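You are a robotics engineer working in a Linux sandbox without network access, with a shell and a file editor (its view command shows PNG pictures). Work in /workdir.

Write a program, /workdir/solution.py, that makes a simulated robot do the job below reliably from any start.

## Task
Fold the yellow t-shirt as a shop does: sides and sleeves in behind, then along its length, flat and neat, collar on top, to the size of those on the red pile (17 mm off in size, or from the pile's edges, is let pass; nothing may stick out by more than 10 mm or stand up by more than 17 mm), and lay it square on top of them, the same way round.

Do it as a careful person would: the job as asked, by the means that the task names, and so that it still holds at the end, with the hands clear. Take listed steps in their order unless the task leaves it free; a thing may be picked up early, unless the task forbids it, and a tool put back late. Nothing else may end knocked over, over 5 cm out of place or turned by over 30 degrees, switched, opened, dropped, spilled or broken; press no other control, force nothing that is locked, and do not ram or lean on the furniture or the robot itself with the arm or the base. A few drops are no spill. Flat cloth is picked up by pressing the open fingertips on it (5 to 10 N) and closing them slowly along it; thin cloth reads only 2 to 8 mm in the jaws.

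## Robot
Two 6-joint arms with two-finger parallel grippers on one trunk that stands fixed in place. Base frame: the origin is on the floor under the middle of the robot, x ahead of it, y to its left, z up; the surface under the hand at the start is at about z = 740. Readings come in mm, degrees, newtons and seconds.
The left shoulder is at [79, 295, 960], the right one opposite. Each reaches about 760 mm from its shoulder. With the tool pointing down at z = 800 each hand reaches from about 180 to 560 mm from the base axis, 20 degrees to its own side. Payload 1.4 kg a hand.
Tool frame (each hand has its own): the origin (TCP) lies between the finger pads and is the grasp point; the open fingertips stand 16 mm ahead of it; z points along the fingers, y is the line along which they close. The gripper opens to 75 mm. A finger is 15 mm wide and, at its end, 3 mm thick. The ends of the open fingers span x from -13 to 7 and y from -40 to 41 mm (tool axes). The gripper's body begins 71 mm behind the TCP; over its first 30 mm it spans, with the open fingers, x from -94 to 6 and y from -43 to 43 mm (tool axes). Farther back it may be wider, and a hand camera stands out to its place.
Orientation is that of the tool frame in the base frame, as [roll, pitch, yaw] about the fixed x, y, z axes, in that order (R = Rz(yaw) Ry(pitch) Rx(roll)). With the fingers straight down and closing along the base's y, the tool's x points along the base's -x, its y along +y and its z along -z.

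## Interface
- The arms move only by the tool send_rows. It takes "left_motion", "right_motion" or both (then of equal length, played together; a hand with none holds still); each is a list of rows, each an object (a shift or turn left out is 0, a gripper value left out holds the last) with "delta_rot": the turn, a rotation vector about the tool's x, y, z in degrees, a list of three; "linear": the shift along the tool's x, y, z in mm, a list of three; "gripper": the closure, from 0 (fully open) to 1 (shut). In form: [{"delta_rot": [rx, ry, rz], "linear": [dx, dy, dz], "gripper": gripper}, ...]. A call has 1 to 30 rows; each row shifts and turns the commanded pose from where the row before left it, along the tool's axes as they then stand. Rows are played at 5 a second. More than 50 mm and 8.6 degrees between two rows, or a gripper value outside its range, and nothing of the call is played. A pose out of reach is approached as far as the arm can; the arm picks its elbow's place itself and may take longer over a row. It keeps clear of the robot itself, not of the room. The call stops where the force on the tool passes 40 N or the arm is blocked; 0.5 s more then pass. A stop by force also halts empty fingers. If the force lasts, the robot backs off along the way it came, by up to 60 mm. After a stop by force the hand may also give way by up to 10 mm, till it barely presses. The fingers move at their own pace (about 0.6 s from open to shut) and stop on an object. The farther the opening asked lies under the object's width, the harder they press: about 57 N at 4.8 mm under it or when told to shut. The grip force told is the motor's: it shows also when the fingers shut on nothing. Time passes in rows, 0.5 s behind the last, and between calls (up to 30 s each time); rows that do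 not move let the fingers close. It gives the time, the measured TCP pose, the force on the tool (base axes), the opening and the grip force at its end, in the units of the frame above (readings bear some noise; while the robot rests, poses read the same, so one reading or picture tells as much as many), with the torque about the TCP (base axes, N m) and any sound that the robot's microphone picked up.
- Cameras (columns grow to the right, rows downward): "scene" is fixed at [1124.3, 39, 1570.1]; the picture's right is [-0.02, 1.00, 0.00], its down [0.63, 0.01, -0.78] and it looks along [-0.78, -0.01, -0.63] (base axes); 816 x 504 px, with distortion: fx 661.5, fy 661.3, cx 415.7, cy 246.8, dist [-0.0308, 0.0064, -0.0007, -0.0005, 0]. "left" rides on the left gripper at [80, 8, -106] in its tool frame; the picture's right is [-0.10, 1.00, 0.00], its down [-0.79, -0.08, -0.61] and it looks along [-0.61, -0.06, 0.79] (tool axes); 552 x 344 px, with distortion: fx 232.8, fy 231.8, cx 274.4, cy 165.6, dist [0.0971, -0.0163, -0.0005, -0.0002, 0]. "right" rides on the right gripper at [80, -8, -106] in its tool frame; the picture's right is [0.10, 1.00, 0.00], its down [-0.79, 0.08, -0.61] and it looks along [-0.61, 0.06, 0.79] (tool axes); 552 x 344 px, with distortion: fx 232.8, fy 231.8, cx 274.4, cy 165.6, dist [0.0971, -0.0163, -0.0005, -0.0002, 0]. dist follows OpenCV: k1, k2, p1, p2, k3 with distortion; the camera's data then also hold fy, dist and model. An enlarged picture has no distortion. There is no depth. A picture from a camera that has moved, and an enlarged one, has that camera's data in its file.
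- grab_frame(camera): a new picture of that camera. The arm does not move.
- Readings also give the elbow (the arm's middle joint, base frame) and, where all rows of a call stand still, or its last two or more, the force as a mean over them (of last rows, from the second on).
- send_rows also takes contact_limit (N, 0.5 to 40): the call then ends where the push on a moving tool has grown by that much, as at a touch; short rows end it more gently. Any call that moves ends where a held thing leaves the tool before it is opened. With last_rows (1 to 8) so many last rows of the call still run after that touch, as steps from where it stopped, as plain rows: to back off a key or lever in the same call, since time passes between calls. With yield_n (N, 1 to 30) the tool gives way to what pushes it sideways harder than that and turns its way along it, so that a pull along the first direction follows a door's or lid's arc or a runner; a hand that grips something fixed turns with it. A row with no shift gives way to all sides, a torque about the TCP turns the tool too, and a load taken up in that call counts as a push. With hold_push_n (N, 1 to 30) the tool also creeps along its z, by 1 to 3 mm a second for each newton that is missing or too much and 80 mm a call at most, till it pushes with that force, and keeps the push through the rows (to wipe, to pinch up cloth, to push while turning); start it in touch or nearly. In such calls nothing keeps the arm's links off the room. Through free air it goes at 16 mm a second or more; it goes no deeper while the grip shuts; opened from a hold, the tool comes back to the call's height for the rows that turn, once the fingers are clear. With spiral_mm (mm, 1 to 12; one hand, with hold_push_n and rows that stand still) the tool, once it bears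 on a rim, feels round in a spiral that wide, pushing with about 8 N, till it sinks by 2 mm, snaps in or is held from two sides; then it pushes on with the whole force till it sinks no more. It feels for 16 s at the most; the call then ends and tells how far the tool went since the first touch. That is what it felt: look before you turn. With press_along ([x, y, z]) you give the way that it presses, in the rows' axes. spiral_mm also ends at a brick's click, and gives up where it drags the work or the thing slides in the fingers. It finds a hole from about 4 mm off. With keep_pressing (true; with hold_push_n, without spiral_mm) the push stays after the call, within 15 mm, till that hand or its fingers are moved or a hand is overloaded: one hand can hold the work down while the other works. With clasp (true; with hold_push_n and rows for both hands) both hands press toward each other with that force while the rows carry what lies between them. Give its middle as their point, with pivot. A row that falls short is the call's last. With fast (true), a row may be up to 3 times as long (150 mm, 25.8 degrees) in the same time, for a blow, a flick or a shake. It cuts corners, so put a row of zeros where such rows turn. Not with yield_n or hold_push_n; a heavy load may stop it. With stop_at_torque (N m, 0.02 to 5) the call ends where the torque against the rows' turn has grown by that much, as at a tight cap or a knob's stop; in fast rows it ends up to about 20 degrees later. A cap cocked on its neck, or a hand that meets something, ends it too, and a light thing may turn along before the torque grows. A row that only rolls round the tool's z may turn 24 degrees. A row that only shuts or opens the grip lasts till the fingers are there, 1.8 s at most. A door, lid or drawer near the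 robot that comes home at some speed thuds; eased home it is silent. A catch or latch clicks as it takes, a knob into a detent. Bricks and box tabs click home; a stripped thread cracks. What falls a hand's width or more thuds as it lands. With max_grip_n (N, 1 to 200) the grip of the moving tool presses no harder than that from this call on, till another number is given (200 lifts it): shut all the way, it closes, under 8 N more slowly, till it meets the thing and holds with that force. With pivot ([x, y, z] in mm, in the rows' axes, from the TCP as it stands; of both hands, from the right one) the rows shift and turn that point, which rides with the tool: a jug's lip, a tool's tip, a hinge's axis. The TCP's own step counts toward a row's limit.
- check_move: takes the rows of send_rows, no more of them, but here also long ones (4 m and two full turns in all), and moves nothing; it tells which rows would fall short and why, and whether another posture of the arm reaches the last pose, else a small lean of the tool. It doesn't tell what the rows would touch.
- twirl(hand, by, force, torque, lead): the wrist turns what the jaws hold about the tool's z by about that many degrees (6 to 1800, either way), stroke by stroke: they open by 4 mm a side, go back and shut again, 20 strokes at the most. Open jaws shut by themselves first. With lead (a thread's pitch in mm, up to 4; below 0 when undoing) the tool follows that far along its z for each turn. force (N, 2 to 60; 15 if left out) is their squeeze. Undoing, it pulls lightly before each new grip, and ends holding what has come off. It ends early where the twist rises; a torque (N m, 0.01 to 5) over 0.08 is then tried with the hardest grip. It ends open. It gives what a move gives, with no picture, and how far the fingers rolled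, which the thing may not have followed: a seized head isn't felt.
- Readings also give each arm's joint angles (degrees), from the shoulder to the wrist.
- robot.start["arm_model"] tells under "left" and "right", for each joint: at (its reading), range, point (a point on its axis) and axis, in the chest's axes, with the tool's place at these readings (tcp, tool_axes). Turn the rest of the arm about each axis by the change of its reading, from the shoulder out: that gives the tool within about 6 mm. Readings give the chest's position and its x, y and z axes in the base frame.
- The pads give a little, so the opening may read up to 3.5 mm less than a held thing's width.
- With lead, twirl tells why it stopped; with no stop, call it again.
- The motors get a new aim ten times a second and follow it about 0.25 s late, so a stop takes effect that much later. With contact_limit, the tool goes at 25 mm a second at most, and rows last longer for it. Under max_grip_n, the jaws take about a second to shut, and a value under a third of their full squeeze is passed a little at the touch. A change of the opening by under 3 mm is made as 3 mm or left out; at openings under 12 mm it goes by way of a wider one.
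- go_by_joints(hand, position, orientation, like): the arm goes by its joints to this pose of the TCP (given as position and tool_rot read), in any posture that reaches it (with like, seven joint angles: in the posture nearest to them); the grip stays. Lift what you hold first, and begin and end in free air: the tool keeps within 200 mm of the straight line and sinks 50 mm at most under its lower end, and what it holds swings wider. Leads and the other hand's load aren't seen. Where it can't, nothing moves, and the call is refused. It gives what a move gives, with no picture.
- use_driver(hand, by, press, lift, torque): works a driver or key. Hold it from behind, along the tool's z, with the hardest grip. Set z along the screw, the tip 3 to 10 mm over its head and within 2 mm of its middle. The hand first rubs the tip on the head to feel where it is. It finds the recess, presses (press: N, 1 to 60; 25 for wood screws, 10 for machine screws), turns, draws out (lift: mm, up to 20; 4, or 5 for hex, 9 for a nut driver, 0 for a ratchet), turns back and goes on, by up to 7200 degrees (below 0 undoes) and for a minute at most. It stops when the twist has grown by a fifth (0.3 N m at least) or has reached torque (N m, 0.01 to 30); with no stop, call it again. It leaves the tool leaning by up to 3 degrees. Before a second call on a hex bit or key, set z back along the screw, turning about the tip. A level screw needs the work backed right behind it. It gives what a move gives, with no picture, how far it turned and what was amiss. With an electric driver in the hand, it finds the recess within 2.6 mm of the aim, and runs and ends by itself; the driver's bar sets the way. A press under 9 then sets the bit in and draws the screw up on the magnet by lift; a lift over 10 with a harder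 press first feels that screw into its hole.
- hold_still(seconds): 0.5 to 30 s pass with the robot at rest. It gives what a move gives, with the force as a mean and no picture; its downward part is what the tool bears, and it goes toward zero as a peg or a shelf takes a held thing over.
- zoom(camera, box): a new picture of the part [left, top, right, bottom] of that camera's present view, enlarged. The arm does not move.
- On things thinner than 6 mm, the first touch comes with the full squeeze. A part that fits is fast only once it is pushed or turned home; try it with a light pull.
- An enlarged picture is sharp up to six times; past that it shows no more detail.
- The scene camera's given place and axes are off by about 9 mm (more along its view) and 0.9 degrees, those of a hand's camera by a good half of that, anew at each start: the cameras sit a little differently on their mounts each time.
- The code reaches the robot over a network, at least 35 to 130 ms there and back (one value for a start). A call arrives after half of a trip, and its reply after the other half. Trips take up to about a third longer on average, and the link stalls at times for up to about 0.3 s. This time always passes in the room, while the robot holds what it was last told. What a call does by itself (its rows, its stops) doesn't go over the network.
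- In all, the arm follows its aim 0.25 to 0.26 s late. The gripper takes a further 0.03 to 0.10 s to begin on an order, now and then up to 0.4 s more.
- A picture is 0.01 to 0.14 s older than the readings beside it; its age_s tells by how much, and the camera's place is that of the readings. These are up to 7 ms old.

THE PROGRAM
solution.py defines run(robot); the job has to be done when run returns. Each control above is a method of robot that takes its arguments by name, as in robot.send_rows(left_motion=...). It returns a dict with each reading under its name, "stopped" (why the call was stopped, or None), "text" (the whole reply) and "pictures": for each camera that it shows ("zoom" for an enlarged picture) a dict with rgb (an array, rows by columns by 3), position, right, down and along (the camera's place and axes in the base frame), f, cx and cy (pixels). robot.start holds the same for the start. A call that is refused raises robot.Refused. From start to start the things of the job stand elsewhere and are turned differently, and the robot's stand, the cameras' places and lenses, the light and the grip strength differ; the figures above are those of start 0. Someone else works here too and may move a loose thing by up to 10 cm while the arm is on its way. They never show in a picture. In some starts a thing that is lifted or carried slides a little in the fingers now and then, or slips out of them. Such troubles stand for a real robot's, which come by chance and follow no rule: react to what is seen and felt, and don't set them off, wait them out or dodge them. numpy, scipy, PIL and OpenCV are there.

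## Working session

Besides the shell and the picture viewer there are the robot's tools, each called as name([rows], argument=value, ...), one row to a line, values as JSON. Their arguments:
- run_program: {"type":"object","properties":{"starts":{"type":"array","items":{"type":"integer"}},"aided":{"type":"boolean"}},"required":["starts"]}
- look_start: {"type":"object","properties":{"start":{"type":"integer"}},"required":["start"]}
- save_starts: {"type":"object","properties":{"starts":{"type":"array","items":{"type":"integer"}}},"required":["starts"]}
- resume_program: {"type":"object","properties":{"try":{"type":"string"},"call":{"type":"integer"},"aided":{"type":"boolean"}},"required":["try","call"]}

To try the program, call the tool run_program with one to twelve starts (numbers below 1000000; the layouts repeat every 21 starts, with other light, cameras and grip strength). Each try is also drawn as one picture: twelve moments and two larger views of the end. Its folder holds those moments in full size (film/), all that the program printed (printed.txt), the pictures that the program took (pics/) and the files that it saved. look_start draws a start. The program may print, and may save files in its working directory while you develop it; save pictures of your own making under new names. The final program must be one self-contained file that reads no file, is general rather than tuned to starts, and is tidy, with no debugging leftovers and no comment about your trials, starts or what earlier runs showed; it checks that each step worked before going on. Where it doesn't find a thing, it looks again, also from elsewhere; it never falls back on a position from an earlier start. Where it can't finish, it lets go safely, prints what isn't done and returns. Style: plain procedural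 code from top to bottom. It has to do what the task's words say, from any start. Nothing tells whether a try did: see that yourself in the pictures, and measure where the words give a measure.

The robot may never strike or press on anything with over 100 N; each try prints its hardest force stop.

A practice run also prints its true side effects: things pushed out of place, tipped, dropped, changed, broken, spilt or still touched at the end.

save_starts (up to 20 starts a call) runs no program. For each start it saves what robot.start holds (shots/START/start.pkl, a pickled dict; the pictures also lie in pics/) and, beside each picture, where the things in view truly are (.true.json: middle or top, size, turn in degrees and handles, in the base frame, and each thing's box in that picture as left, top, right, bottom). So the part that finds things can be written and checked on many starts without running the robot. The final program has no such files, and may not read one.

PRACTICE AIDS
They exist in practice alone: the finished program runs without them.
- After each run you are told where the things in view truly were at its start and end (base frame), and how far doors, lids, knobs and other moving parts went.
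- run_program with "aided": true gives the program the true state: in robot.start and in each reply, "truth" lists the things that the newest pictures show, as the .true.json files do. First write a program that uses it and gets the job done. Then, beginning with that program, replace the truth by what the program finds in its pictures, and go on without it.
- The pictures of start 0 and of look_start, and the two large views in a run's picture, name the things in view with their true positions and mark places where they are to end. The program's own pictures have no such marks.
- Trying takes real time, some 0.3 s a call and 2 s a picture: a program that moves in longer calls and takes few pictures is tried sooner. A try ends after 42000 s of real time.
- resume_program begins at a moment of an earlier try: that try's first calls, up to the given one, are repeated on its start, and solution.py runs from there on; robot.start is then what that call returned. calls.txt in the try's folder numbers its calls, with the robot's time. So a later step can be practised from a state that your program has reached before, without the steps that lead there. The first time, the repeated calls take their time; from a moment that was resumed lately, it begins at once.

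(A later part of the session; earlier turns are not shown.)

```bash
cd /workdir/dev; cat parts/p3_hands.py
```

```text
# ---------------------------------------------------------------- where the hands can work

UNFIT = 100.0                                            # the strain of a posture that can't be taken
EASY = 9.0                                               # the most strain for a move that has to be exact


def off_box(points, low, high):
    """Distance from points to a box, below 0 inside."""
    outside = np.maximum(low - points, points - high)
    return length(np.maximum(outside, 0)) + np.minimum(outside.max(-1), 0)


def off_pile(bot, points):
    return off_box(from_table(bot.pile.pose, points), -bot.pile.size / 2, bot.pile.size / 2)


def off_platform(points):
    return off_box(points, PLATFORM[0, :2], PLATFORM[1, :2])


def lying_room(bot, points):
    """How far points lie inside the part of the table that is free and can be seen."""
    return np.minimum(np.minimum(table_room(bot, points) + 10, off_pile(bot, points) - 10), off_platform(points) + 20)


def pinching_room(bot, hand, points, jaws=None):
    """How far points lie inside the part of the table where a hand can pinch, with its jaws near a bearing if one is given."""
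    way = points - bot.arms[hand].root[:2]
    reach = 662 if jaws is None else 545 + 1.3 * np.minimum(np.abs(wrap(bearing(way) - jaws, 180)) + 25, 90)
    return np.min([reach - length(way), off_platform(points) - 40, table_room(bot, points) - 20, off_pile(bot, points) - 35], 0)


def laying_room(bot, hand, points):
    """How far points lie inside the part of the table where a hand can put cloth down."""
    radius = length(points - bot.arms[hand].root[:2])
    return np.min([720 - radius, off_platform(points) - 40, off_pile(bot, points) - 35], 0)


def lifting_room(bot, hand, tips):
    return np.minimum(765 - length(tips - bot.arms[hand].root), length(tips[..., :2] - bot.arms[hand].root[:2]) - 190)


def pair_room(bot, places):
    """Roughly the room between the arms with their hands at these places, by hand; below 0 where they meet or cross."""
    rooms = []
    for hand in HANDS:
        root = bot.arms[hand].root[:2]
        way, other = places[hand] - root, places[OTHER[hand]] - root
        along = np.clip((other * way).sum(-1) / length(way) ** 2, 0, 1)[..., None]
        behind = SIDE[hand] * wrap(bearing(other) - bearing(way)) > 0
        rooms.append(np.where(behind, -1, 1) * length(other - along * way))
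    return np.where(np.maximum(*rooms) > 0, np.abs(rooms).min(0), -50) - 115


def ease(*rooms):
    """One figure for several margins, each given for a few points: the less, the easier."""
    return sum((np.exp(-np.maximum(room, 0) / 25) + np.maximum(-room, 0) / 4).sum(tuple(range(1, room.ndim))) for room in rooms)


def pinching_cost(bot, hands, poses, grips, jaws):
    """How hard it is for two hands to pinch at once; the grips and the bearing of the jaws are given in the frame of each pose."""
    places = dict(zip(hands, np.moveaxis(placed(poses, grips), 1, 0)))
    return ease(pair_room(bot, places),
                *(pinching_room(bot, hand, places[hand], None if jaws is None else poses[:, 2] + jaws) for hand in hands))


def all_poses(bot):
    """Places on the table near the arms, each with every bearing."""
    poses = np.mgrid[0:860:20, -840:841:20, 0:360:7.5].reshape(3, -1).T
    return poses[(table_room(bot, poses[:, :2]) > 0) & (np.max([laying_room(bot, hand, poses[:, :2]) for hand in HANDS], 0) > -20)]


def best_few(poses, cost, count):
    """Indices of the cheapest poses that differ clearly from each other."""
    chosen = []
    for i in np.argsort(cost)[:600]:
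        if all(length(poses[i, :2] - poses[j, :2]) + 3 * abs(wrap(poses[i, 2] - poses[j, 2])) > 45 for j in chosen):
            chosen.append(i)
    return chosen[:count]


# ---------------------------------------------------------------- postures for a move

PINCH_LEANS = np.array([-35.0, -25, -15, 0, 10, 20, 28, 35, 40, 44])
# Ways to hold a hand that carries cloth: its lean away from the shoulder, its lean sideways and its roll.
STANCES = np.array(list(itertools.product(range(-30, 121, 15), range(-60, 61, 20), range(-120, 121, 15))), float)


def crowding(gap):
    return 3 * np.exp(-np.maximum(gap, 0) / 15) + (gap < 7) * (UNFIT - gap / 3)


def strain(bot, hand, q, others=None):
    """How ill postures suit an arm, by the room left to its joints and around its links."""
    arm = bot.arms[hand]
    balls = arm_balls(arm, q)
    gap = room_around(balls, np.where(off_pile(bot, balls[..., :2]) < BALL_RADII, bot.pile.top, bot.table_z))
    if others is not None:
        gap = np.minimum(gap, room_between(balls, others) - 16)
    room = joint_room(arm, q)
    return 3 * np.exp(-np.maximum(room, 0) / 7) + (room < 2) * (UNFIT - room) + crowding(gap)


def touching_postures(bot, hand, places, jaws, leans):
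    """Postures with both fingertips on a level at these places, the jaws along these bearings."""
    tips = places + 7 * np.abs(np.sin(np.radians(leans)))[..., None] * [0, 0, 1]
    q = joints_for(bot.arms[hand], tips, pointing_down(jaws + 90, leans))
    return q, 0.5 * (leans / 40) ** 2 + 0.3 * (q[..., 5] / 90) ** 2


def stance_tools(arm, tips, stances):
    lean, sideways, roll = np.moveaxis(stances, -1, 0)
    return turn(2, bearing(tips - arm.root)) @ (turn(1, 180 - lean) @ turn(0, sideways) @ turn(2, roll))


def turn_about_vertical(tools, first):
    m = tools @ first.T
    return np.degrees(np.arctan2(m[..., 1, 0] - m[..., 0, 1], m[..., 0, 0] + m[..., 1, 1]))


def plan_hand(bot, hand, tips, jaws, turns, slack, others):
    """Postures that pinch at the first of these places of the tip and go through the rest, and how far they miss what is wanted.

    The jaws should close along the bearing `jaws`, and then turn by `turns`. The two figures in `slack` tell
    by how many degrees each may be missed. Near the table the fingers should point down.
    """
    arm = bot.arms[hand]
    heights = tips[:, 2] - tips[[0, -1], 2].max()
    slacks = slack[1] * (1 + np.maximum(heights, 0) / 150)
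    miss, leans = (x.ravel() for x in np.meshgrid(np.arange(0, 360, 10.0), PINCH_LEANS))
    q, cost = touching_postures(bot, hand, tips[0], jaws + miss, leans)
    rolls = q[:, 5:] + SIDE[hand] * (turns - wrap(bearing(tips - arm.root) - bearing(tips[0] - arm.root)))
    misses = (wrap(miss, 180) / slack[0]) ** 2
    best = np.argmin(cost + misses + strain(bot, hand, q, None if others is None else others[0])
                     + (np.maximum(np.abs(rolls) - 100, 0) / slacks).max(1) ** 2)
    start, first = q[best], tip_pose(arm, q[best])[1]

    tips, others = tips[1:], None if others is None else others[1:]
    tools = stance_tools(arm, tips[:, None], STANCES)
    q = joints_for(arm, tips[:, None], tools)
    costs = (strain(bot, hand, q, None if others is None else others[:, None])
             + tools[..., 2, 2] * (0.4 + 2.5 * np.exp(-np.maximum(heights[1:, None], 0) / 60))
             + (wrap(turn_about_vertical(tools, first) - turns[1:, None]) / slacks[1:, None]) ** 2)
    kept = np.argsort(costs, 1)[:, :200]
    total, last, links = np.zeros(1), start[None], []
    for postures, cost, keep in zip(q, costs, kept):
        steps = total + (((postures[keep, None] - last) / 30) ** 2).sum(-1)
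        links.append(steps.argmin(1))
        total, last = steps.min(1) + cost[keep], postures[keep]
    chosen = [total.argmin()]
    for link in links[:0:-1]:
        chosen.insert(0, link[chosen[0]])
    stances = STANCES[kept[np.arange(len(tips)), chosen]]
    rough, smooth = (joints_for(arm, tips, stance_tools(arm, tips, s))
                     for s in (stances, ndimage.gaussian_filter1d(stances, 0.8, axis=0, mode="nearest")))
    path = np.vstack([start, np.where(strain(bot, hand, smooth, others)[:, None] < UNFIT - 3, smooth, rough)])
    twisted = wrap(turn_about_vertical(tip_pose(arm, path[-1])[1], first) - turns[-1])
    return path, misses[best] + 0.5 * (twisted / slack[1]) ** 2


def plan_move(bot, tracks, jaws, turns, slack, combs=None):
    """A move for one or two hands: each pinches at the start of its track, carries along it, opens and combs on.

    `tracks`, `jaws` and `combs` are given by hand; see plan_hand for the rest.
    """
    tracks = {hand: np.vstack([track, track[-1] + np.outer([0.5, 1], combs[hand] if combs else np.zeros(3))])
              for hand, track in tracks.items()}
    count = len(next(iter(tracks.values())))
    turns = np.r_[turns, [turns[-1]] * 2]
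    balls = {hand: None if hand in tracks else arm_balls(bot.arms[hand], np.tile(PARKED, (count, 1))) for hand in HANDS}
    paths, misses = {}, {}
    for hand in list(tracks) * len(tracks):
        paths[hand], misses[hand] = plan_hand(bot, hand, tracks[hand], jaws[hand], turns, slack, balls[OTHER[hand]])
        balls[hand] = arm_balls(bot.arms[hand], paths[hand])
    total = sum(misses[hand] + strain(bot, hand, paths[hand], balls[OTHER[hand]]).max() for hand in paths)
    return SimpleNamespace(paths=paths, strain=total, opening=36.0, speeds=220.0, follows=np.zeros((2, 2)), trim=None)


def easiest(moves):
    return min(moves, key=lambda move: move.strain)


def shifted(bot, hand, q, shift):
    tip, tool = tip_pose(bot.arms[hand], q)
    return joints_for(bot.arms[hand], tip + shift, tool)


def backed_off(bot, postures, heights):
    """For each hand's posture the postures that raise it by these heights, drawn back along its fingers as far as the arms need."""
    options, costs, balls = {}, {}, {}
    share = np.linspace(0, 1, 5)[:, None, None]
    for hand in HANDS:
        options[hand], costs[hand] = PARKED[None, None], np.zeros(1)
        if hand in postures:
            fingers = tip_pose(bot.arms[hand], postures[hand])[1][:, 2]
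            ways = (1 - share) * [0, 0, 1] + share * fingers / min(fingers[2], -0.6)
            options[hand] = shifted(bot, hand, postures[hand], np.array(heights, float)[:, None] * ways)
            costs[hand] = strain(bot, hand, options[hand]).mean(1) + share.ravel()
        balls[hand] = arm_balls(bot.arms[hand], options[hand])
    total = costs["left"][:, None] + costs["right"] + crowding(room_between(balls["left"][:, None], balls["right"]) - 16).mean(-1)
    best = dict(zip(HANDS, np.unravel_index(total.argmin(), total.shape)))
    return {hand: list(options[hand][best[hand]]) for hand in postures}


# ---------------------------------------------------------------- pinching and carrying

PINCH_FORCE = 7.0


def holding(bot, hand):
    return 0.8 < bot.reply[hand + "_gripper_width"] < 25


def come_down(bot, paths, heights, opening):
    """Bring the hands above the starts of their paths; a hand with none goes out of the way.

    Gives the postures at these heights through which they go on down, or None if they didn't get there.
    """
    ways = backed_off(bot, {hand: path[0] for hand, path in paths.items()}, (120, *heights))
    for _ in range(2):
        arrived = travel(bot, {hand: ways[hand][0] if hand in ways else PARKED for hand in HANDS}, opening)
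        regain_aim(bot)
        if arrived:
            return {hand: way[1:] for hand, way in ways.items()}


def pinch(bot, move):
    """Press the open fingertips on the cloth and close them slowly. Tells whether all hands hold cloth."""
    ways = come_down(bot, move.paths, (30, 4), move.opening)
    if not ways:
        return False
    for hand, path in move.paths.items():
        ways[hand] += [pushing(bot.arms[hand], path[0], [0, 0, -force]) for force in PINCH_FORCE + 0.15 * np.arange(-3, 4)]
    return (play(bot, ways, [None] * 4 + [*between(move.opening, 13, 3), 0], np.r_[260, [130] * 8])
            and all(holding(bot, hand) for hand in ways))


def let_go(bot, combs):
    """Open the fingers, comb on through the postures given for each hand, and lift the hands off the cloth."""
    regain_aim(bot)
    paths = {hand: [shifted(bot, hand, joints_aimed(bot, hand), [0, 0, z]) for z in (0.5, 0)] + list(comb) for hand, comb in combs.items()}
    lifts = backed_off(bot, {hand: path[-1] for hand, path in paths.items()}, (25, 75, 140))
    slow = max(len(path) for path in paths.values()) + 1
    play(bot, {hand: paths[hand] + lifts[hand] for hand in paths}, [32], np.r_[[140] * slow, 300, 450])


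def onto_marks(bot, marks):
    """The shifts that bring the hands to their marks."""
    return {hand: np.clip(mark - tip_now(bot, hand), -15, 15) for hand, mark in marks.items()}


def carry_out(bot, move):
    """Pinch, carry and let go. Tells whether the cloth stayed in the fingers all the way.

    Where a hand has pinched a little off its mark, its track ends off by the matrix `move.follows` times as much.
    Before the hands let go, `move.trim(bot, marks)`, if given, tells how they still have to shift.
    """
    dev_move(bot, move)  #DEV
    if not pinch(bot, move):
        dev_note(bot, "missed", move)  #DEV
        let_go(bot, {hand: [] for hand in move.paths})
        return False
    dev_note(bot, "got", move)  #DEV
    paths = {}
    for hand, path in move.paths.items():
        off = (tip_now(bot, hand) - tip_pose(bot.arms[hand], path[0])[0])[:2]
        paths[hand] = shifted(bot, hand, path[1:], at_height(between(off, move.follows @ off, len(path) - 1), 0))
    marks = {hand: tip_pose(bot.arms[hand], path[-3])[0] for hand, path in paths.items()}
    done = (play(bot, {hand: path[:-2] for hand, path in paths.items()}, speed=move.speeds)
            and all(holding(bot, hand) for hand in paths))
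    dev_note(bot, "laid" if done else "lost", move)  #DEV
    if not done and any(holding(bot, hand) for hand in paths):
        regain_aim(bot)
        reached = sum(length(tip_pose(bot.arms[hand], path[:-3])[0] - tip_now(bot, hand)) for hand, path in paths.items()).argmin()
        play(bot, {hand: path[reached + 1:-2] for hand, path in paths.items()})
    for _ in range(2 if done and move.trim else 0):
        shifts = move.trim(bot, marks)
        dev_say("   trim", shifts, {h: tip_now(bot, h) - m for h, m in marks.items()})  #DEV
        trimmed = {hand: shifted(bot, hand, path[-3:], shifts[hand]) for hand, path in paths.items()}
        balls = [arm_balls(bot.arms[hand], trimmed.get(hand, PARKED)) for hand in HANDS]
        if max(length(shift) for shift in shifts.values()) < 6 or room_between(*balls).min() < 12:
            break
        paths = trimmed
        if not play(bot, {hand: path[:1] for hand, path in paths.items()}, speed=110):
            break
    dev_trimmed(bot, move, marks, done)  #DEV
    let_go(bot, {hand: path[-2:] if done else [] for hand, path in paths.items()})
    return done


# ---------------------------------------------------------------- sliding the shirt to where the arms can work

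SLIDE_FORCE = 3.0


def sliding_postures(bot, hand, track, angles):
    """A few ways, each with its strain, to keep the open fingertips on cloth that moves along a track and turns by these angles."""
    leans = np.arange(-35, 51, 2.5)
    jaws = np.arange(0, 360, 15.0)[:, None, None] + angles[:, None]
    q, cost = touching_postures(bot, hand, at_height(track[:, None], bot.table_z + 4), jaws, leans)
    cost = cost + strain(bot, hand, q)
    pick = np.round(ndimage.gaussian_filter1d(cost.argmin(2).astype(float), 0.8, axis=1, mode="nearest")).astype(int)
    q, cost = np.take_along_axis(q, pick[..., None, None], 2)[:, :, 0], np.take_along_axis(cost, pick[..., None], 2)[..., 0]
    cost = cost.max(1) + UNFIT * (np.abs(np.diff(q, axis=1)).max((1, 2)) > 60)
    return [(cost[i], q[i]) for i in np.argsort(cost)[:6]]


def places_to_press(bot, shirt, poses):
    """Choices of hands and of points in the shirt's frame by which it can be drawn through these poses, each with a cost."""
    cloth = from_table(poses[0], shirt.points[::150])
    if np.ptp(cloth, axis=0).max() < 300:
        middle = to_table(poses[-1], cloth.mean(0))
        return [((hand,), from_table(poses[-1], [middle + offset * unit(bot.arms[hand].root[:2] - middle)]), offset / 20)
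                for offset in (0, 40) for hand in HANDS]
    points = np.mgrid[-450:450:25, -250:251:25].reshape(2, -1).T.astype(float)
    points = points[map_value(shirt.distance, to_table(poses[0], points)) < -48]
    left, right = (x.ravel() for x in np.indices((len(points),) * 2))
    tracks = np.moveaxis(placed(poses, points), 1, 0)
    ways = unit(from_table(poses[0], to_table(poses[1], cloth)) - cloth)
    pushed = np.maximum(((cloth - points[:, None]) * ways).sum(-1), 0) + 0.4 * length(cloth - points[:, None])
    cost = (np.minimum(pushed[left], pushed[right]) ** 2).mean(1) / 70 ** 2 + (220 / (length(points[left] - points[right]) + 1)) ** 4
    cost += 3 * (ease(pinching_room(bot, "left", tracks) - 25)[left] + ease(pinching_room(bot, "right", tracks) - 25)[right]
                 + ease(pair_room(bot, {"left": tracks[left], "right": tracks[right]}) - 15)) / len(poses)
    return [(HANDS, points[[left[i], right[i]]], (cost[i] - cost.min()) / 2) for i in np.argsort(cost)[:40:10]]


def plan_slide(bot, shirt, pose, goal, swing):
    """The move that presses on the shirt and slides it to a goal, while its middle goes straight and it turns by `swing`."""
    middle = from_table(pose, shirt.points.mean(0))
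    first, last = moved(pose, *middle), np.r_[to_table(goal, middle), pose[2] + swing]
    poses = moved(np.linspace(first, last, int(max(length(last[:2] - first[:2]) / 35, abs(swing) / 9, 2)) + 2), *-middle)
    rooms = lying_room(bot, placed(poses, from_table(pose, shirt.outline[::8]))).min(1)
    best = SimpleNamespace(strain=np.inf)
    if rooms.min() < min(rooms[0], rooms[-1], 0) - 8:
        return best
    for hands, points, extra in places_to_press(bot, shirt, poses):
        tracks = np.moveaxis(placed(poses, points), 1, 0)
        for choice in itertools.product(*(sliding_postures(bot, hand, track, poses[:, 2]) for hand, track in zip(hands, tracks))):
            paths = {hand: q for hand, (_, q) in zip(hands, choice)}
            gap = room_between(*(arm_balls(bot.arms[hand], paths.get(hand, PARKED)) for hand in HANDS)).min()
            total = extra + sum(cost for cost, _ in choice) + crowding(gap - 16)
            if total < best.strain:
                best = SimpleNamespace(strain=total, paths=paths, goal=poses[-1])
        if best.strain < 2.5:
            break
    return best


def slide(bot, move):
    dev_move(bot, move)  #DEV
    ways = come_down(bot, move.paths, (40, 12), FULL_OPENING)
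    if not ways:
        return
    for hand, q in move.paths.items():
        ahead = unit(np.gradient(tip_pose(bot.arms[hand], q)[0] * [1, 1, 0], axis=0))
        ahead[0] = 0
        ways[hand] += list(pushing(bot.arms[hand], q, SLIDE_FORCE * (0.5 * ahead[:, None] - [0, 0, 1])))
    play(bot, ways, speed=np.r_[260, 130, 130, [200] * (len(q) - 1)])
    dev_note(bot, "slid", move)  #DEV
    regain_aim(bot)
    play(bot, backed_off(bot, {hand: joints_now(bot, hand) for hand in ways}, (1, 30, 110)), speed=np.array([200, 200, 400]))


def make_way(bot, shirt, pose, cost_at, plan_at, present):
    """Slide the shirt toward a pose at which the next move is easy, and give the pose that it should then have.

    `cost_at` tells roughly how hard that move is at many poses, and `plan_at` plans it at one; `present` is its strain as things are.
    """
    middle = from_table(pose, shirt.points.mean(0))
    rim = cv2.approxPolyDP(cv2.convexHull(from_table(pose, shirt.outline).astype(np.float32)), 10, True)[:, 0]
    rim = np.vstack([rim, (rim + np.roll(rim, 1, 0)) / 2])
    middles = all_poses(bot)
    goals = moved(middles, *-middle)
    rooms = lying_room(bot, placed(goals, rim)).min(1)
    middles, goals, rooms = (x[rooms > -15] for x in (middles, goals, rooms))
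    cost = (cost_at(goals) + ease(rooms) + length(middles[:, :2] - shirt.points.mean(0)) / 250
            + np.abs(wrap(goals[:, 2] - pose[2])) / 60
            + ease(np.max([715 - length(middles[:, :2] - bot.arms[hand].root[:2]) for hand in HANDS], 0)))
    goals = goals[best_few(middles, cost, 6)]
    strains = np.array([plan_at(goal).strain for goal in goals])
    goals = goals[(strains < max(EASY - 2, strains.min() + 1)) & (strains < max(EASY - 2, present - 4))]
    for share, goal in itertools.product((1, 0.7, 0.45, 0.25), goals):
        swing = wrap(goal[2] - pose[2])
        for swing in [swing, swing - 360 * np.sign(swing)][:1 + (abs(swing) > 140)]:
            partway = np.r_[(1 - share) * to_table(pose, middle) + share * to_table(goal, middle), pose[2] + share * swing]
            move = plan_slide(bot, shirt, pose, moved(partway, *-middle), share * swing)
            if move.strain < 7:
                dev_say("make way", pose, "->", goal, "share", share)  #DEV
                slide(bot, move)
                return move.goal
    return None
```

```bash
cd /workdir/dev; cat parts/p5_fold.py parts/p6_pile.py parts/p7_run.py
```

```text
# ---------------------------------------------------------------- folding

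FOLDED = np.array([224.0, 186.0])
STRIP = np.array([SHIRT_LENGTH, FOLDED[1]])
SIDE_GRIPS = np.array([[-140.0, 190], [-420, 145]])       # about where a sleeve and the hem are pinched
SIDE_SLACK = np.array([48.0, 32])                        # so much of the flap goes into its bend, there
SHOULDER_GRIPS = mirrored([SHIRT_LENGTH / 2 - 32, 78])   # from the middle of the strip


def arc(start, end, level, last_height):
    """A flat arc that turns a flap over without pulling at the cloth that lies."""
    share = np.linspace(0, 1, 9)
    heights = last_height * share + (10 + 0.3 * length(end - start)) * np.sin(np.pi * share)
    return at_height(start + (end - start) * (1 - np.cos(np.pi * share[:, None])) / 2, level + heights)


def plan_pull(bot, pose, grips, ends, last_height, combs):
    """The move that pinches at two grips and turns the cloth over to these ends, all in the frame of a pose.

    Each of `combs` tells how far the opened fingers go on and up, to lay the flap's edge flat.
    """
    starts, ends = to_table(pose, grips), to_table(pose, ends)
    way = unit((ends - starts).mean(0))
    tracks = [arc(start, end, bot.table_z, last_height) for start, end in zip(starts, ends)]
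    move = easiest(plan_move(bot, dict(zip(hands, tracks)), dict.fromkeys(hands, bearing(way)), np.zeros(len(tracks[0])), (30, 25),
                             {hand: np.r_[on * way, up] for hand, (on, up) in zip(hands, combs)}) for hands in (HANDS, HANDS[::-1]))
    move.follows = np.eye(2) - 2 * np.outer(way, way)
    return move


def pull_cost(bot, poses, grips, ends):
    """Roughly how hard that move is at each of many poses."""
    way = unit(np.mean(ends - grips, 0))
    costs = []
    for hands in (HANDS, HANDS[::-1]):
        places = dict(zip(hands, np.moveaxis(placed(poses, ends + 20 * way), 1, 0)))
        costs.append(pinching_cost(bot, hands, poses, grips, bearing(way))
                     + ease(pair_room(bot, places), *(laying_room(bot, hand, places[hand]) for hand in hands)))
    return np.min(costs, 0)


def side_cost(bot, poses, side):
    ends = SIDE_GRIPS * [1, -1] + np.outer(FOLDED[1] + SIDE_SLACK - 15, [0, 1])
    return pull_cost(bot, poses, SIDE_GRIPS * [1, side], ends * [1, side])


def collar_ends(grips, strip_length):
    """Where grips at the shoulders of the strip, given from its middle, go when it is folded along its length."""
    return grips * [-1, 1] + [strip_length - 2 * (FOLDED[0] - 2), 0]


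def pack_after(strips):
    """The poses of the pack that strips with their middles at these poses give."""
    return moved(strips, SHIRT_LENGTH / 2 - 1.5 * FOLDED[0] - 5, 0, 180)


def length_cost(bot, strips):
    """Roughly how hard it is to fold strips at these poses along their length and to draw the pack onto the pile."""
    cost = pull_cost(bot, strips, SHOULDER_GRIPS, collar_ends(SHOULDER_GRIPS, SHIRT_LENGTH))
    packs = pack_after(strips)
    cost += ease(lying_room(bot, placed(packs, corners_of(FOLDED))))
    likely = (cost < 14) & (np.abs(wrap(packs[:, 2] - bot.pile.pose[2])) < 70)
    tows = np.full(len(strips), 30.0)
    tows[likely] = tow_cost(bot, packs[likely])
    return cost + tows


def strip_price(bot, poses):
    """What it adds to the work that the shirt lies at these poses when its sides are in; it can be slid, at a price."""
    return np.minimum(0.4 * length_cost(bot, moved(poses, -SHIRT_LENGTH / 2)), 2.5 + np.abs(wrap(poses[:, 2] - bot.pile.pose[2] - 180)) / 70)


def folding_cost(bot, poses):
    """How hard it is to fold a shirt that lies flat at these poses."""
    sides = [side_cost(bot, poses, side) for side in (1, -1)]
    return np.minimum(*sides) + 0.6 * np.minimum(np.maximum(*sides), 4) + strip_price(bot, poses)


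def folded_edge(shirt, pose, side):
    """The straight edge on one side of a shirt, as the pose of its point beside the collar."""
    x, y = from_table(pose, shirt.outline).T
    on_edge = (side * y > 20) & (x > 25 - SHIRT_LENGTH) & (x < -45)
    if on_edge.sum() > 40:
        slope, offset = np.polyfit(x[on_edge], y[on_edge], 1)
        dev_say("edge", side, "at collar %.0f hem %.0f" % (side * offset, side * (offset - 430 * slope)), "rough %.1f" % np.abs(y[on_edge] - slope * x[on_edge] - offset).max())  #DEV
        if np.std(y[on_edge] - slope * x[on_edge]) < 8 and abs(slope) < 0.1 and abs(side * (offset - 100 * slope) - FOLDED[1] / 2) < 25:
            return moved(pose, 0, offset, np.degrees(np.arctan(slope)))
    raise Spoilt("a side is not folded in straight")


def edge_beyond(bot, views, line, side):
    """By some views, how far an edge of the cloth that faces to one side lies beyond a line: at the hem and at the collar."""
    grid = np.moveaxis(np.mgrid[15 - SHIRT_LENGTH:-40:8, -45:75], 0, -1)
    places = at_height(to_table(line, grid * [1, side]), bot.table_z + 7).astype(np.float32)
    points = []
    for view in views:
        bare, yellow, _ = np.moveaxis(seen_at(bot, view, view.masks, places) > 127, -1, 0)
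        points.append(grid[:, :-14][yellow[:, :-14] & ~yellow[:, 1:-13] & bare[:, 6:-8] & bare[:, 14:]])
    x, y = np.vstack(points).T
    dev_edge(bot, side, x, y)  #DEV
    if len(x) < 8:
        return None
    return least_squares(lambda ends: np.r_[(np.interp(x, [-SHIRT_LENGTH, 0], ends) - y) / 5, np.diff(ends) / 15],
                         [np.median(y)] * 2, loss="cauchy").x


def onto_line(bot, marks, line, side, other_edge):
    """The shifts of the hands, still holding a side's flap, that roll its fold onto a line."""
    views = [snap(bot, hand) for hand in marks]
    beyond = edge_beyond(bot, views, line, side)
    if beyond is None:
        return {hand: mark - tip_now(bot, hand) - np.r_[12 * side * heading(line[2] + 90), 0] for hand, mark in marks.items()}
    opposite = None if other_edge is None else edge_beyond(bot, views, other_edge, -side)
    dev_say("   beyond", beyond, "opposite", opposite)  #DEV
    beyond = beyond + (0 if opposite is None else np.clip(opposite.mean(), -20, 20))
    pulls = {hand: 2 * np.interp(from_table(line, mark[:2])[0], [-SHIRT_LENGTH, 0], beyond) for hand, mark in marks.items()}
    return {hand: np.r_[-side * np.clip(pull, -20, 40) * heading(line[2] + 90), 0] for hand, pull in pulls.items()}


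def find_unfolded(bot, pose, folded_side):
    """Look at a shirt that should lie flat near a pose, but for one folded side (0 for none)."""
    shirt = find_shirt(bot, to_table(pose, SHIRT_CORNERS), 5)
    pose = flat_pose(shirt, pose, RIM_Y * folded_side < 55, 13)
    if pose is None:
        raise Spoilt("the shirt no longer lies flat")
    return shirt, pose


def find_folded(bot, pose, size, height):
    """Look at a shirt that should lie folded to about this size near a pose."""
    shirt = find_shirt(bot, to_table(pose, corners_of(size + 40)), height)
    pose, seen = measure_folded(shirt, pose[2])
    dev_folded(bot, shirt, pose, seen)  #DEV
    if np.abs(seen - size).max() > 45:
        raise Spoilt("the shirt is not folded to its size")
    return shirt, pose, seen


def try_move(bot, shirt, pose, cost_at, plan_at):
    """Do the move that `plan_at` plans, or else slide the shirt to where it is easier.

    Tells whether the move was done (None after a slide), and gives the pose at which the shirt is to be looked for.
    """
    move = plan_at(pose)
    dev_say("try at", pose, "strain %.1f" % move.strain, "rough %.1f" % cost_at(pose[None])[0])  #DEV
    if move.strain > EASY or cost_at(pose[None])[0] > EASY + 3:
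        goal = make_way(bot, shirt, pose, cost_at, plan_at, move.strain)
        if goal is not None:
            return None, goal
        if move.strain > 4 * EASY:
            raise Spoilt("the shirt is not folded: the arms can't reach round it")
    return carry_out(bot, move), pose


def fold_side(bot, shirt, pose, side, folded_side):
    """Fold one side in with its sleeve; gives the pose at which the shirt then lies."""
    misses = 0
    for _ in range(8):
        other_edge = folded_edge(shirt, pose, folded_side) if folded_side else None
        line = moved(other_edge, 0, side * FOLDED[1], side * 0.7) if folded_side else moved(pose, 0, side * FOLDED[1] / 2)
        grips = grips_near(shirt, pose, np.array([sleeve_tip(shirt, pose, side), HEM_CORNER * [1, side]]), 13 + 3 * misses)
        ends = from_table(pose, to_table(line, from_table(line, to_table(pose, grips)) * [1, -1] + np.outer(SIDE_SLACK, [0, side])))

        def cost_at(poses):
            return pull_cost(bot, poses, grips, ends) + (strip_price(bot, poses) if folded_side else 0.4 * np.minimum(side_cost(bot, poses, -side), 4))

        def plan_at(pose):
            move = plan_pull(bot, pose, grips, ends, 22, [(25, 8), (25, -3)])
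            move.kind, move.opening = "side", 26 + 5 * misses
            move.trim = lambda bot, marks: onto_line(bot, marks, line, side, other_edge)
            dev_line(line, side)  #DEV
            return move

        done, pose = try_move(bot, shirt, pose, cost_at, plan_at)
        if done:
            return pose
        misses += done is not None
        shirt, pose = find_unfolded(bot, pose, folded_side)
    raise Spoilt("a side is not folded in")


def fold_length(bot, pose):
    """Fold the collar end of the long strip, whose middle is near this pose, over its hem; gives the pose of the pack."""
    misses = 0
    for _ in range(8):
        shirt, pose, size = find_folded(bot, pose, STRIP, 7)
        grips = grips_near(shirt, pose, mirrored(size / 2 - [12, 0]), 15 + 3 * misses)

        def plan_at(pose):
            move = plan_pull(bot, pose, grips, collar_ends(grips, size[0]), 28, [(28, -6)] * 2)
            move.kind, move.opening, move.trim = "length", 32 + 4 * misses, onto_marks
            move.strain += min(tow_cost(bot, pack_after(pose[None]))[0], 30)
            return move

        done, pose = try_move(bot, shirt, pose, lambda poses: length_cost(bot, poses), plan_at)
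        if done:
            return pack_after(pose)
        misses += done is not None
    raise Spoilt("the shirt is not folded along its length")


def fold(bot, shirt, pose):
    """Fold a shirt that lies flat and face down; gives the pose of the pack, which has the collar on top."""
    first = min((1, -1), key=lambda side: side_cost(bot, pose[None], side)[0])
    pose = fold_side(bot, shirt, pose, first, 0)
    shirt, pose = find_unfolded(bot, pose, first)
    pose = fold_side(bot, shirt, pose, -first, first)
    return fold_length(bot, moved(pose, -SHIRT_LENGTH / 2))
# ---------------------------------------------------------------- onto the pile

TOW_LIFT = 90.0
# Places on the pack's rim by which it can be drawn, in halves of its size, each with a cost.
TOW_GRIPS = [([-1, 1], 0), ([-1, -1], 0), ([-1, 0], 2), ([-0.45, 1], 2.5), ([-0.45, -1], 2.5), ([0, 1], 3), ([0, -1], 3)]


def trailing(grip, skew, distance):
    """What is left of the angle between a pack that is drawn at a grip, like a trailer, and its straight way after some distance."""
    wheelbase = length(grip) + 90 ** 2 / length(grip)
    return 2 * np.degrees(np.arctan(np.tan(np.radians(wrap(skew)) / 2) * np.exp(-distance / wheelbase)))


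def tow_ways(bot, hand, poses, grip, fineness):
    """For a pack at each pose, the best bend in the way by which a hand draws it at `grip` onto the pile, and its cost."""
    last, end = bot.pile.pose[2] + bearing(grip), to_table(bot.pile.pose, grip)
    legs, steers = (x.ravel() for x in np.meshgrid(np.arange(210, 451, 40 / fineness), np.arange(-24, 25, 6 / fineness)))
    bends = end - legs[:, None] * heading(last + steers)
    common = (ease(730 - length(bends - bot.arms[hand].root[:2])) + ease(off_platform(bends) - 50) + ease(off_pile(bot, bends) + 10)
              + ease(720 - length(end - bot.arms[hand].root[:2])[None]) + legs / 500 + (steers / 15) ** 2)
    bends, legs, steers, common = (x[common <= max(8, common.min())] for x in (bends, legs, steers, common))
    starts = placed(poses, [grip])
    distance, way = length(bends - starts), bearing(bends - starts)
    skew = wrap(poses[:, 2:] + bearing(grip) - way)
    at_bend = way + trailing(grip, skew, distance)
    second_skew = wrap(at_bend - last - steers)
    error = steers + trailing(grip, second_skew, legs)
    middles = [(starts + bends) / 2 - length(grip) * heading(way + trailing(grip, skew, distance / 2)), bends - length(grip) * heading(at_bend)]
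    cost = (common + sum(ease(lying_room(bot, middle).ravel() - 90) for middle in middles).reshape(skew.shape)
            + ease(pinching_room(bot, hand, starts, poses[:, 2:] + bearing(grip)))[:, None]
            + (skew / 55) ** 4 * np.minimum(distance / 40, 1) + (second_skew / 35) ** 2 + distance / 500 + (error / (1 + 3 / fineness)) ** 2)
    return bends[cost.argmin(1)], cost.min(1)


def tow_cost(bot, poses):
    return np.min([tow_ways(bot, hand, poses, (FOLDED / 2 - 15) * place, 1)[1] + extra for hand in HANDS for place, extra in TOW_GRIPS], 0)


def plan_tow(bot, pose, hand, grip):
    """The move by which a hand draws the pack at a grip up onto the pile, its front lifted clear of the pile's edge."""
    (bend,), (cost,) = tow_ways(bot, hand, pose[None], grip, 4)
    start, first = to_table(pose, grip), pose[2] + bearing(grip)
    end = to_table(bot.pile.pose, grip - 4 * unit(grip))
    leg, total = length(end - bend), length(end - bend) + length(bend - start)
    lifts = TOW_LIFT * np.array([0.95, 0.7, 0.4, 0])
    to_go = np.r_[total, np.linspace(total - 10, 52, int(total / 45)), lifts ** 2 / (lifts + 130)]
    places = np.stack([np.interp(to_go, [0, leg, total], x) for x in zip(end, bend, start)], 1)
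    heights = np.interp(to_go, [52, 160, 300, 380], [bot.pile.top + TOW_LIFT, bot.pile.top + 63, bot.pile.top + 30, bot.table_z + 45])
    heights[:2], heights[-4:] = bot.table_z + np.array([0, 25]), bot.pile.top + 14 + 0.85 * lifts
    angles = [first]
    for step in np.diff(places, axis=0):
        skew = wrap(angles[-1] - bearing(step))
        angles.append(angles[-1] + trailing(grip, skew, length(step)) - skew)
    move = plan_move(bot, {hand: at_height(places, heights)}, {hand: first}, np.array(angles) - first, (25, 8))
    move.kind, move.strain, move.speeds, move.trim = "tow", move.strain + cost, 240, onto_marks
    move.follows = turn(2, bot.pile.pose[2] - pose[2])[:2, :2]
    move.dev = dict(grip=grip, bend=bend, cost=cost, skew=wrap(first - bearing(bend - start)), err=wrap(angles[-1] - bearing(grip) - bot.pile.pose[2]))  #DEV
    return move


def tow_onto_pile(bot, pose):
    for misses in range(4):
        shirt, pose, size = find_folded(bot, pose, FOLDED, 12)
        find_pile(bot, to_table(bot.pile.pose, corners_of(bot.pile.size + 40)))
        grips = grips_near(shirt, pose, np.array([size / 2 * place for place, _ in TOW_GRIPS]), 15 + 3 * misses)
        options = sorted((tow_ways(bot, hand, pose[None], grip, 4)[1][0] + extra, hand, i)
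                         for hand in HANDS for i, (grip, (_, extra)) in enumerate(zip(grips, TOW_GRIPS)))
        moves = [plan_tow(bot, pose, hand, grips[i]) for _, hand, i in options[:3]]
        move = moves[np.argmin([move.strain + TOW_GRIPS[i][1] for move, (_, _, i) in zip(moves, options)])]
        if move.strain > UNFIT - 3:
            break
        if carry_out(bot, move):
            return
    raise Spoilt("the folded shirt is not on the pile")


def plan_nudge(bot, shirt, pose, size):
    """The short pull at its rim that brings the pack most nearly square on the pile; None if none helps."""
    corners = corners_of(size)
    wanted = from_table(pose, to_table(bot.pile.pose, corners)) - corners
    pulls = np.mgrid[-70:71:2, -70:71:2].reshape(2, -1).T.astype(float)
    options = []
    places = np.array([place for place, _ in TOW_GRIPS] + [[0.5, 1], [0.5, -1], [0.75, 0]])
    for grip in grips_near(shirt, pose, size / 2 * places, 17):
        turns = (grip[0] * pulls[:, 1] - grip[1] * pulls[:, 0]) / (85 ** 2 + length(grip) ** 2)
        left = wanted - pulls[:, None] - turns[:, None, None] * ((corners - grip)[:, ::-1] * [-1, 1])
        errors = np.sqrt((left ** 2).sum(-1).mean(1)) + 1000 * (unit(pulls) @ unit(grip) < 0.2)
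        best = errors.argmin()
        options.append((errors[best] + 2 * (grip[0] > 70), grip, pulls[best], np.degrees(turns[best])))
    for error, grip, pull, swing in sorted(options, key=lambda option: option[0]):
        if error < 0.8 * np.sqrt((wanted ** 2).sum(1).mean()) and off_pile(bot, to_table(pose, grip)) < -10:
            start, end = to_table(pose, [grip, grip + pull])
            share = np.array([0, 0, 0.3, 0.7, 1, 1])
            track = at_height(start + share[:, None] * (end - start), bot.pile.top + np.array([0, 16, 24, 24, 20, 14]))
            move = easiest(plan_move(bot, {hand: track}, {hand: pose[2] + bearing(grip)}, swing * share, (35, 10)) for hand in HANDS)
            move.kind, move.follows, move.speeds, move.trim = "nudge", np.eye(2), 120, onto_marks
            dev_say("nudge", grip, pull, "swing %.1f" % swing, "left %.1f" % error, "strain %.1f" % move.strain)  #DEV
            if move.strain < 2 * EASY:
                return move


def square_on_pile(bot):
    """Nudge the pack till it lies square on the pile; gives by how much its edges are still off."""
    for attempt in range(4):
        shirt, pose, size = find_folded(bot, bot.pile.pose, FOLDED, 54)
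        off = np.abs(from_table(bot.pile.pose, to_table(pose, corners_of(size))) - corners_of(size)).max()
        dev_say("ON PILE", from_table(bot.pile.pose, pose[:2]), "turn %.1f" % wrap(pose[2] - bot.pile.pose[2]), "size", size, "off %.1f" % off)  #DEV
        move = off > 8 and attempt < 3 and plan_nudge(bot, shirt, pose, size)
        if not move:
            return off
        carry_out(bot, move)
# ---------------------------------------------------------------- the job

def do_job(bot):
    survey(bot)
    find_pile(bot)
    for _ in range(3):
        try:
            tow_onto_pile(bot, fold(bot, *spread(bot)))
            square_on_pile(bot)
            return
        except Spoilt as reason:
            dev_spoilt(bot, reason)  #DEV
            failure = reason
    raise failure


def run(robot):
    bot = wake(robot)
    try:
        do_job(bot)
    except GiveUp as reason:
        print("Not done:", reason)
    travel(bot, dict.fromkeys(HANDS, PARKED), FULL_OPENING)
```

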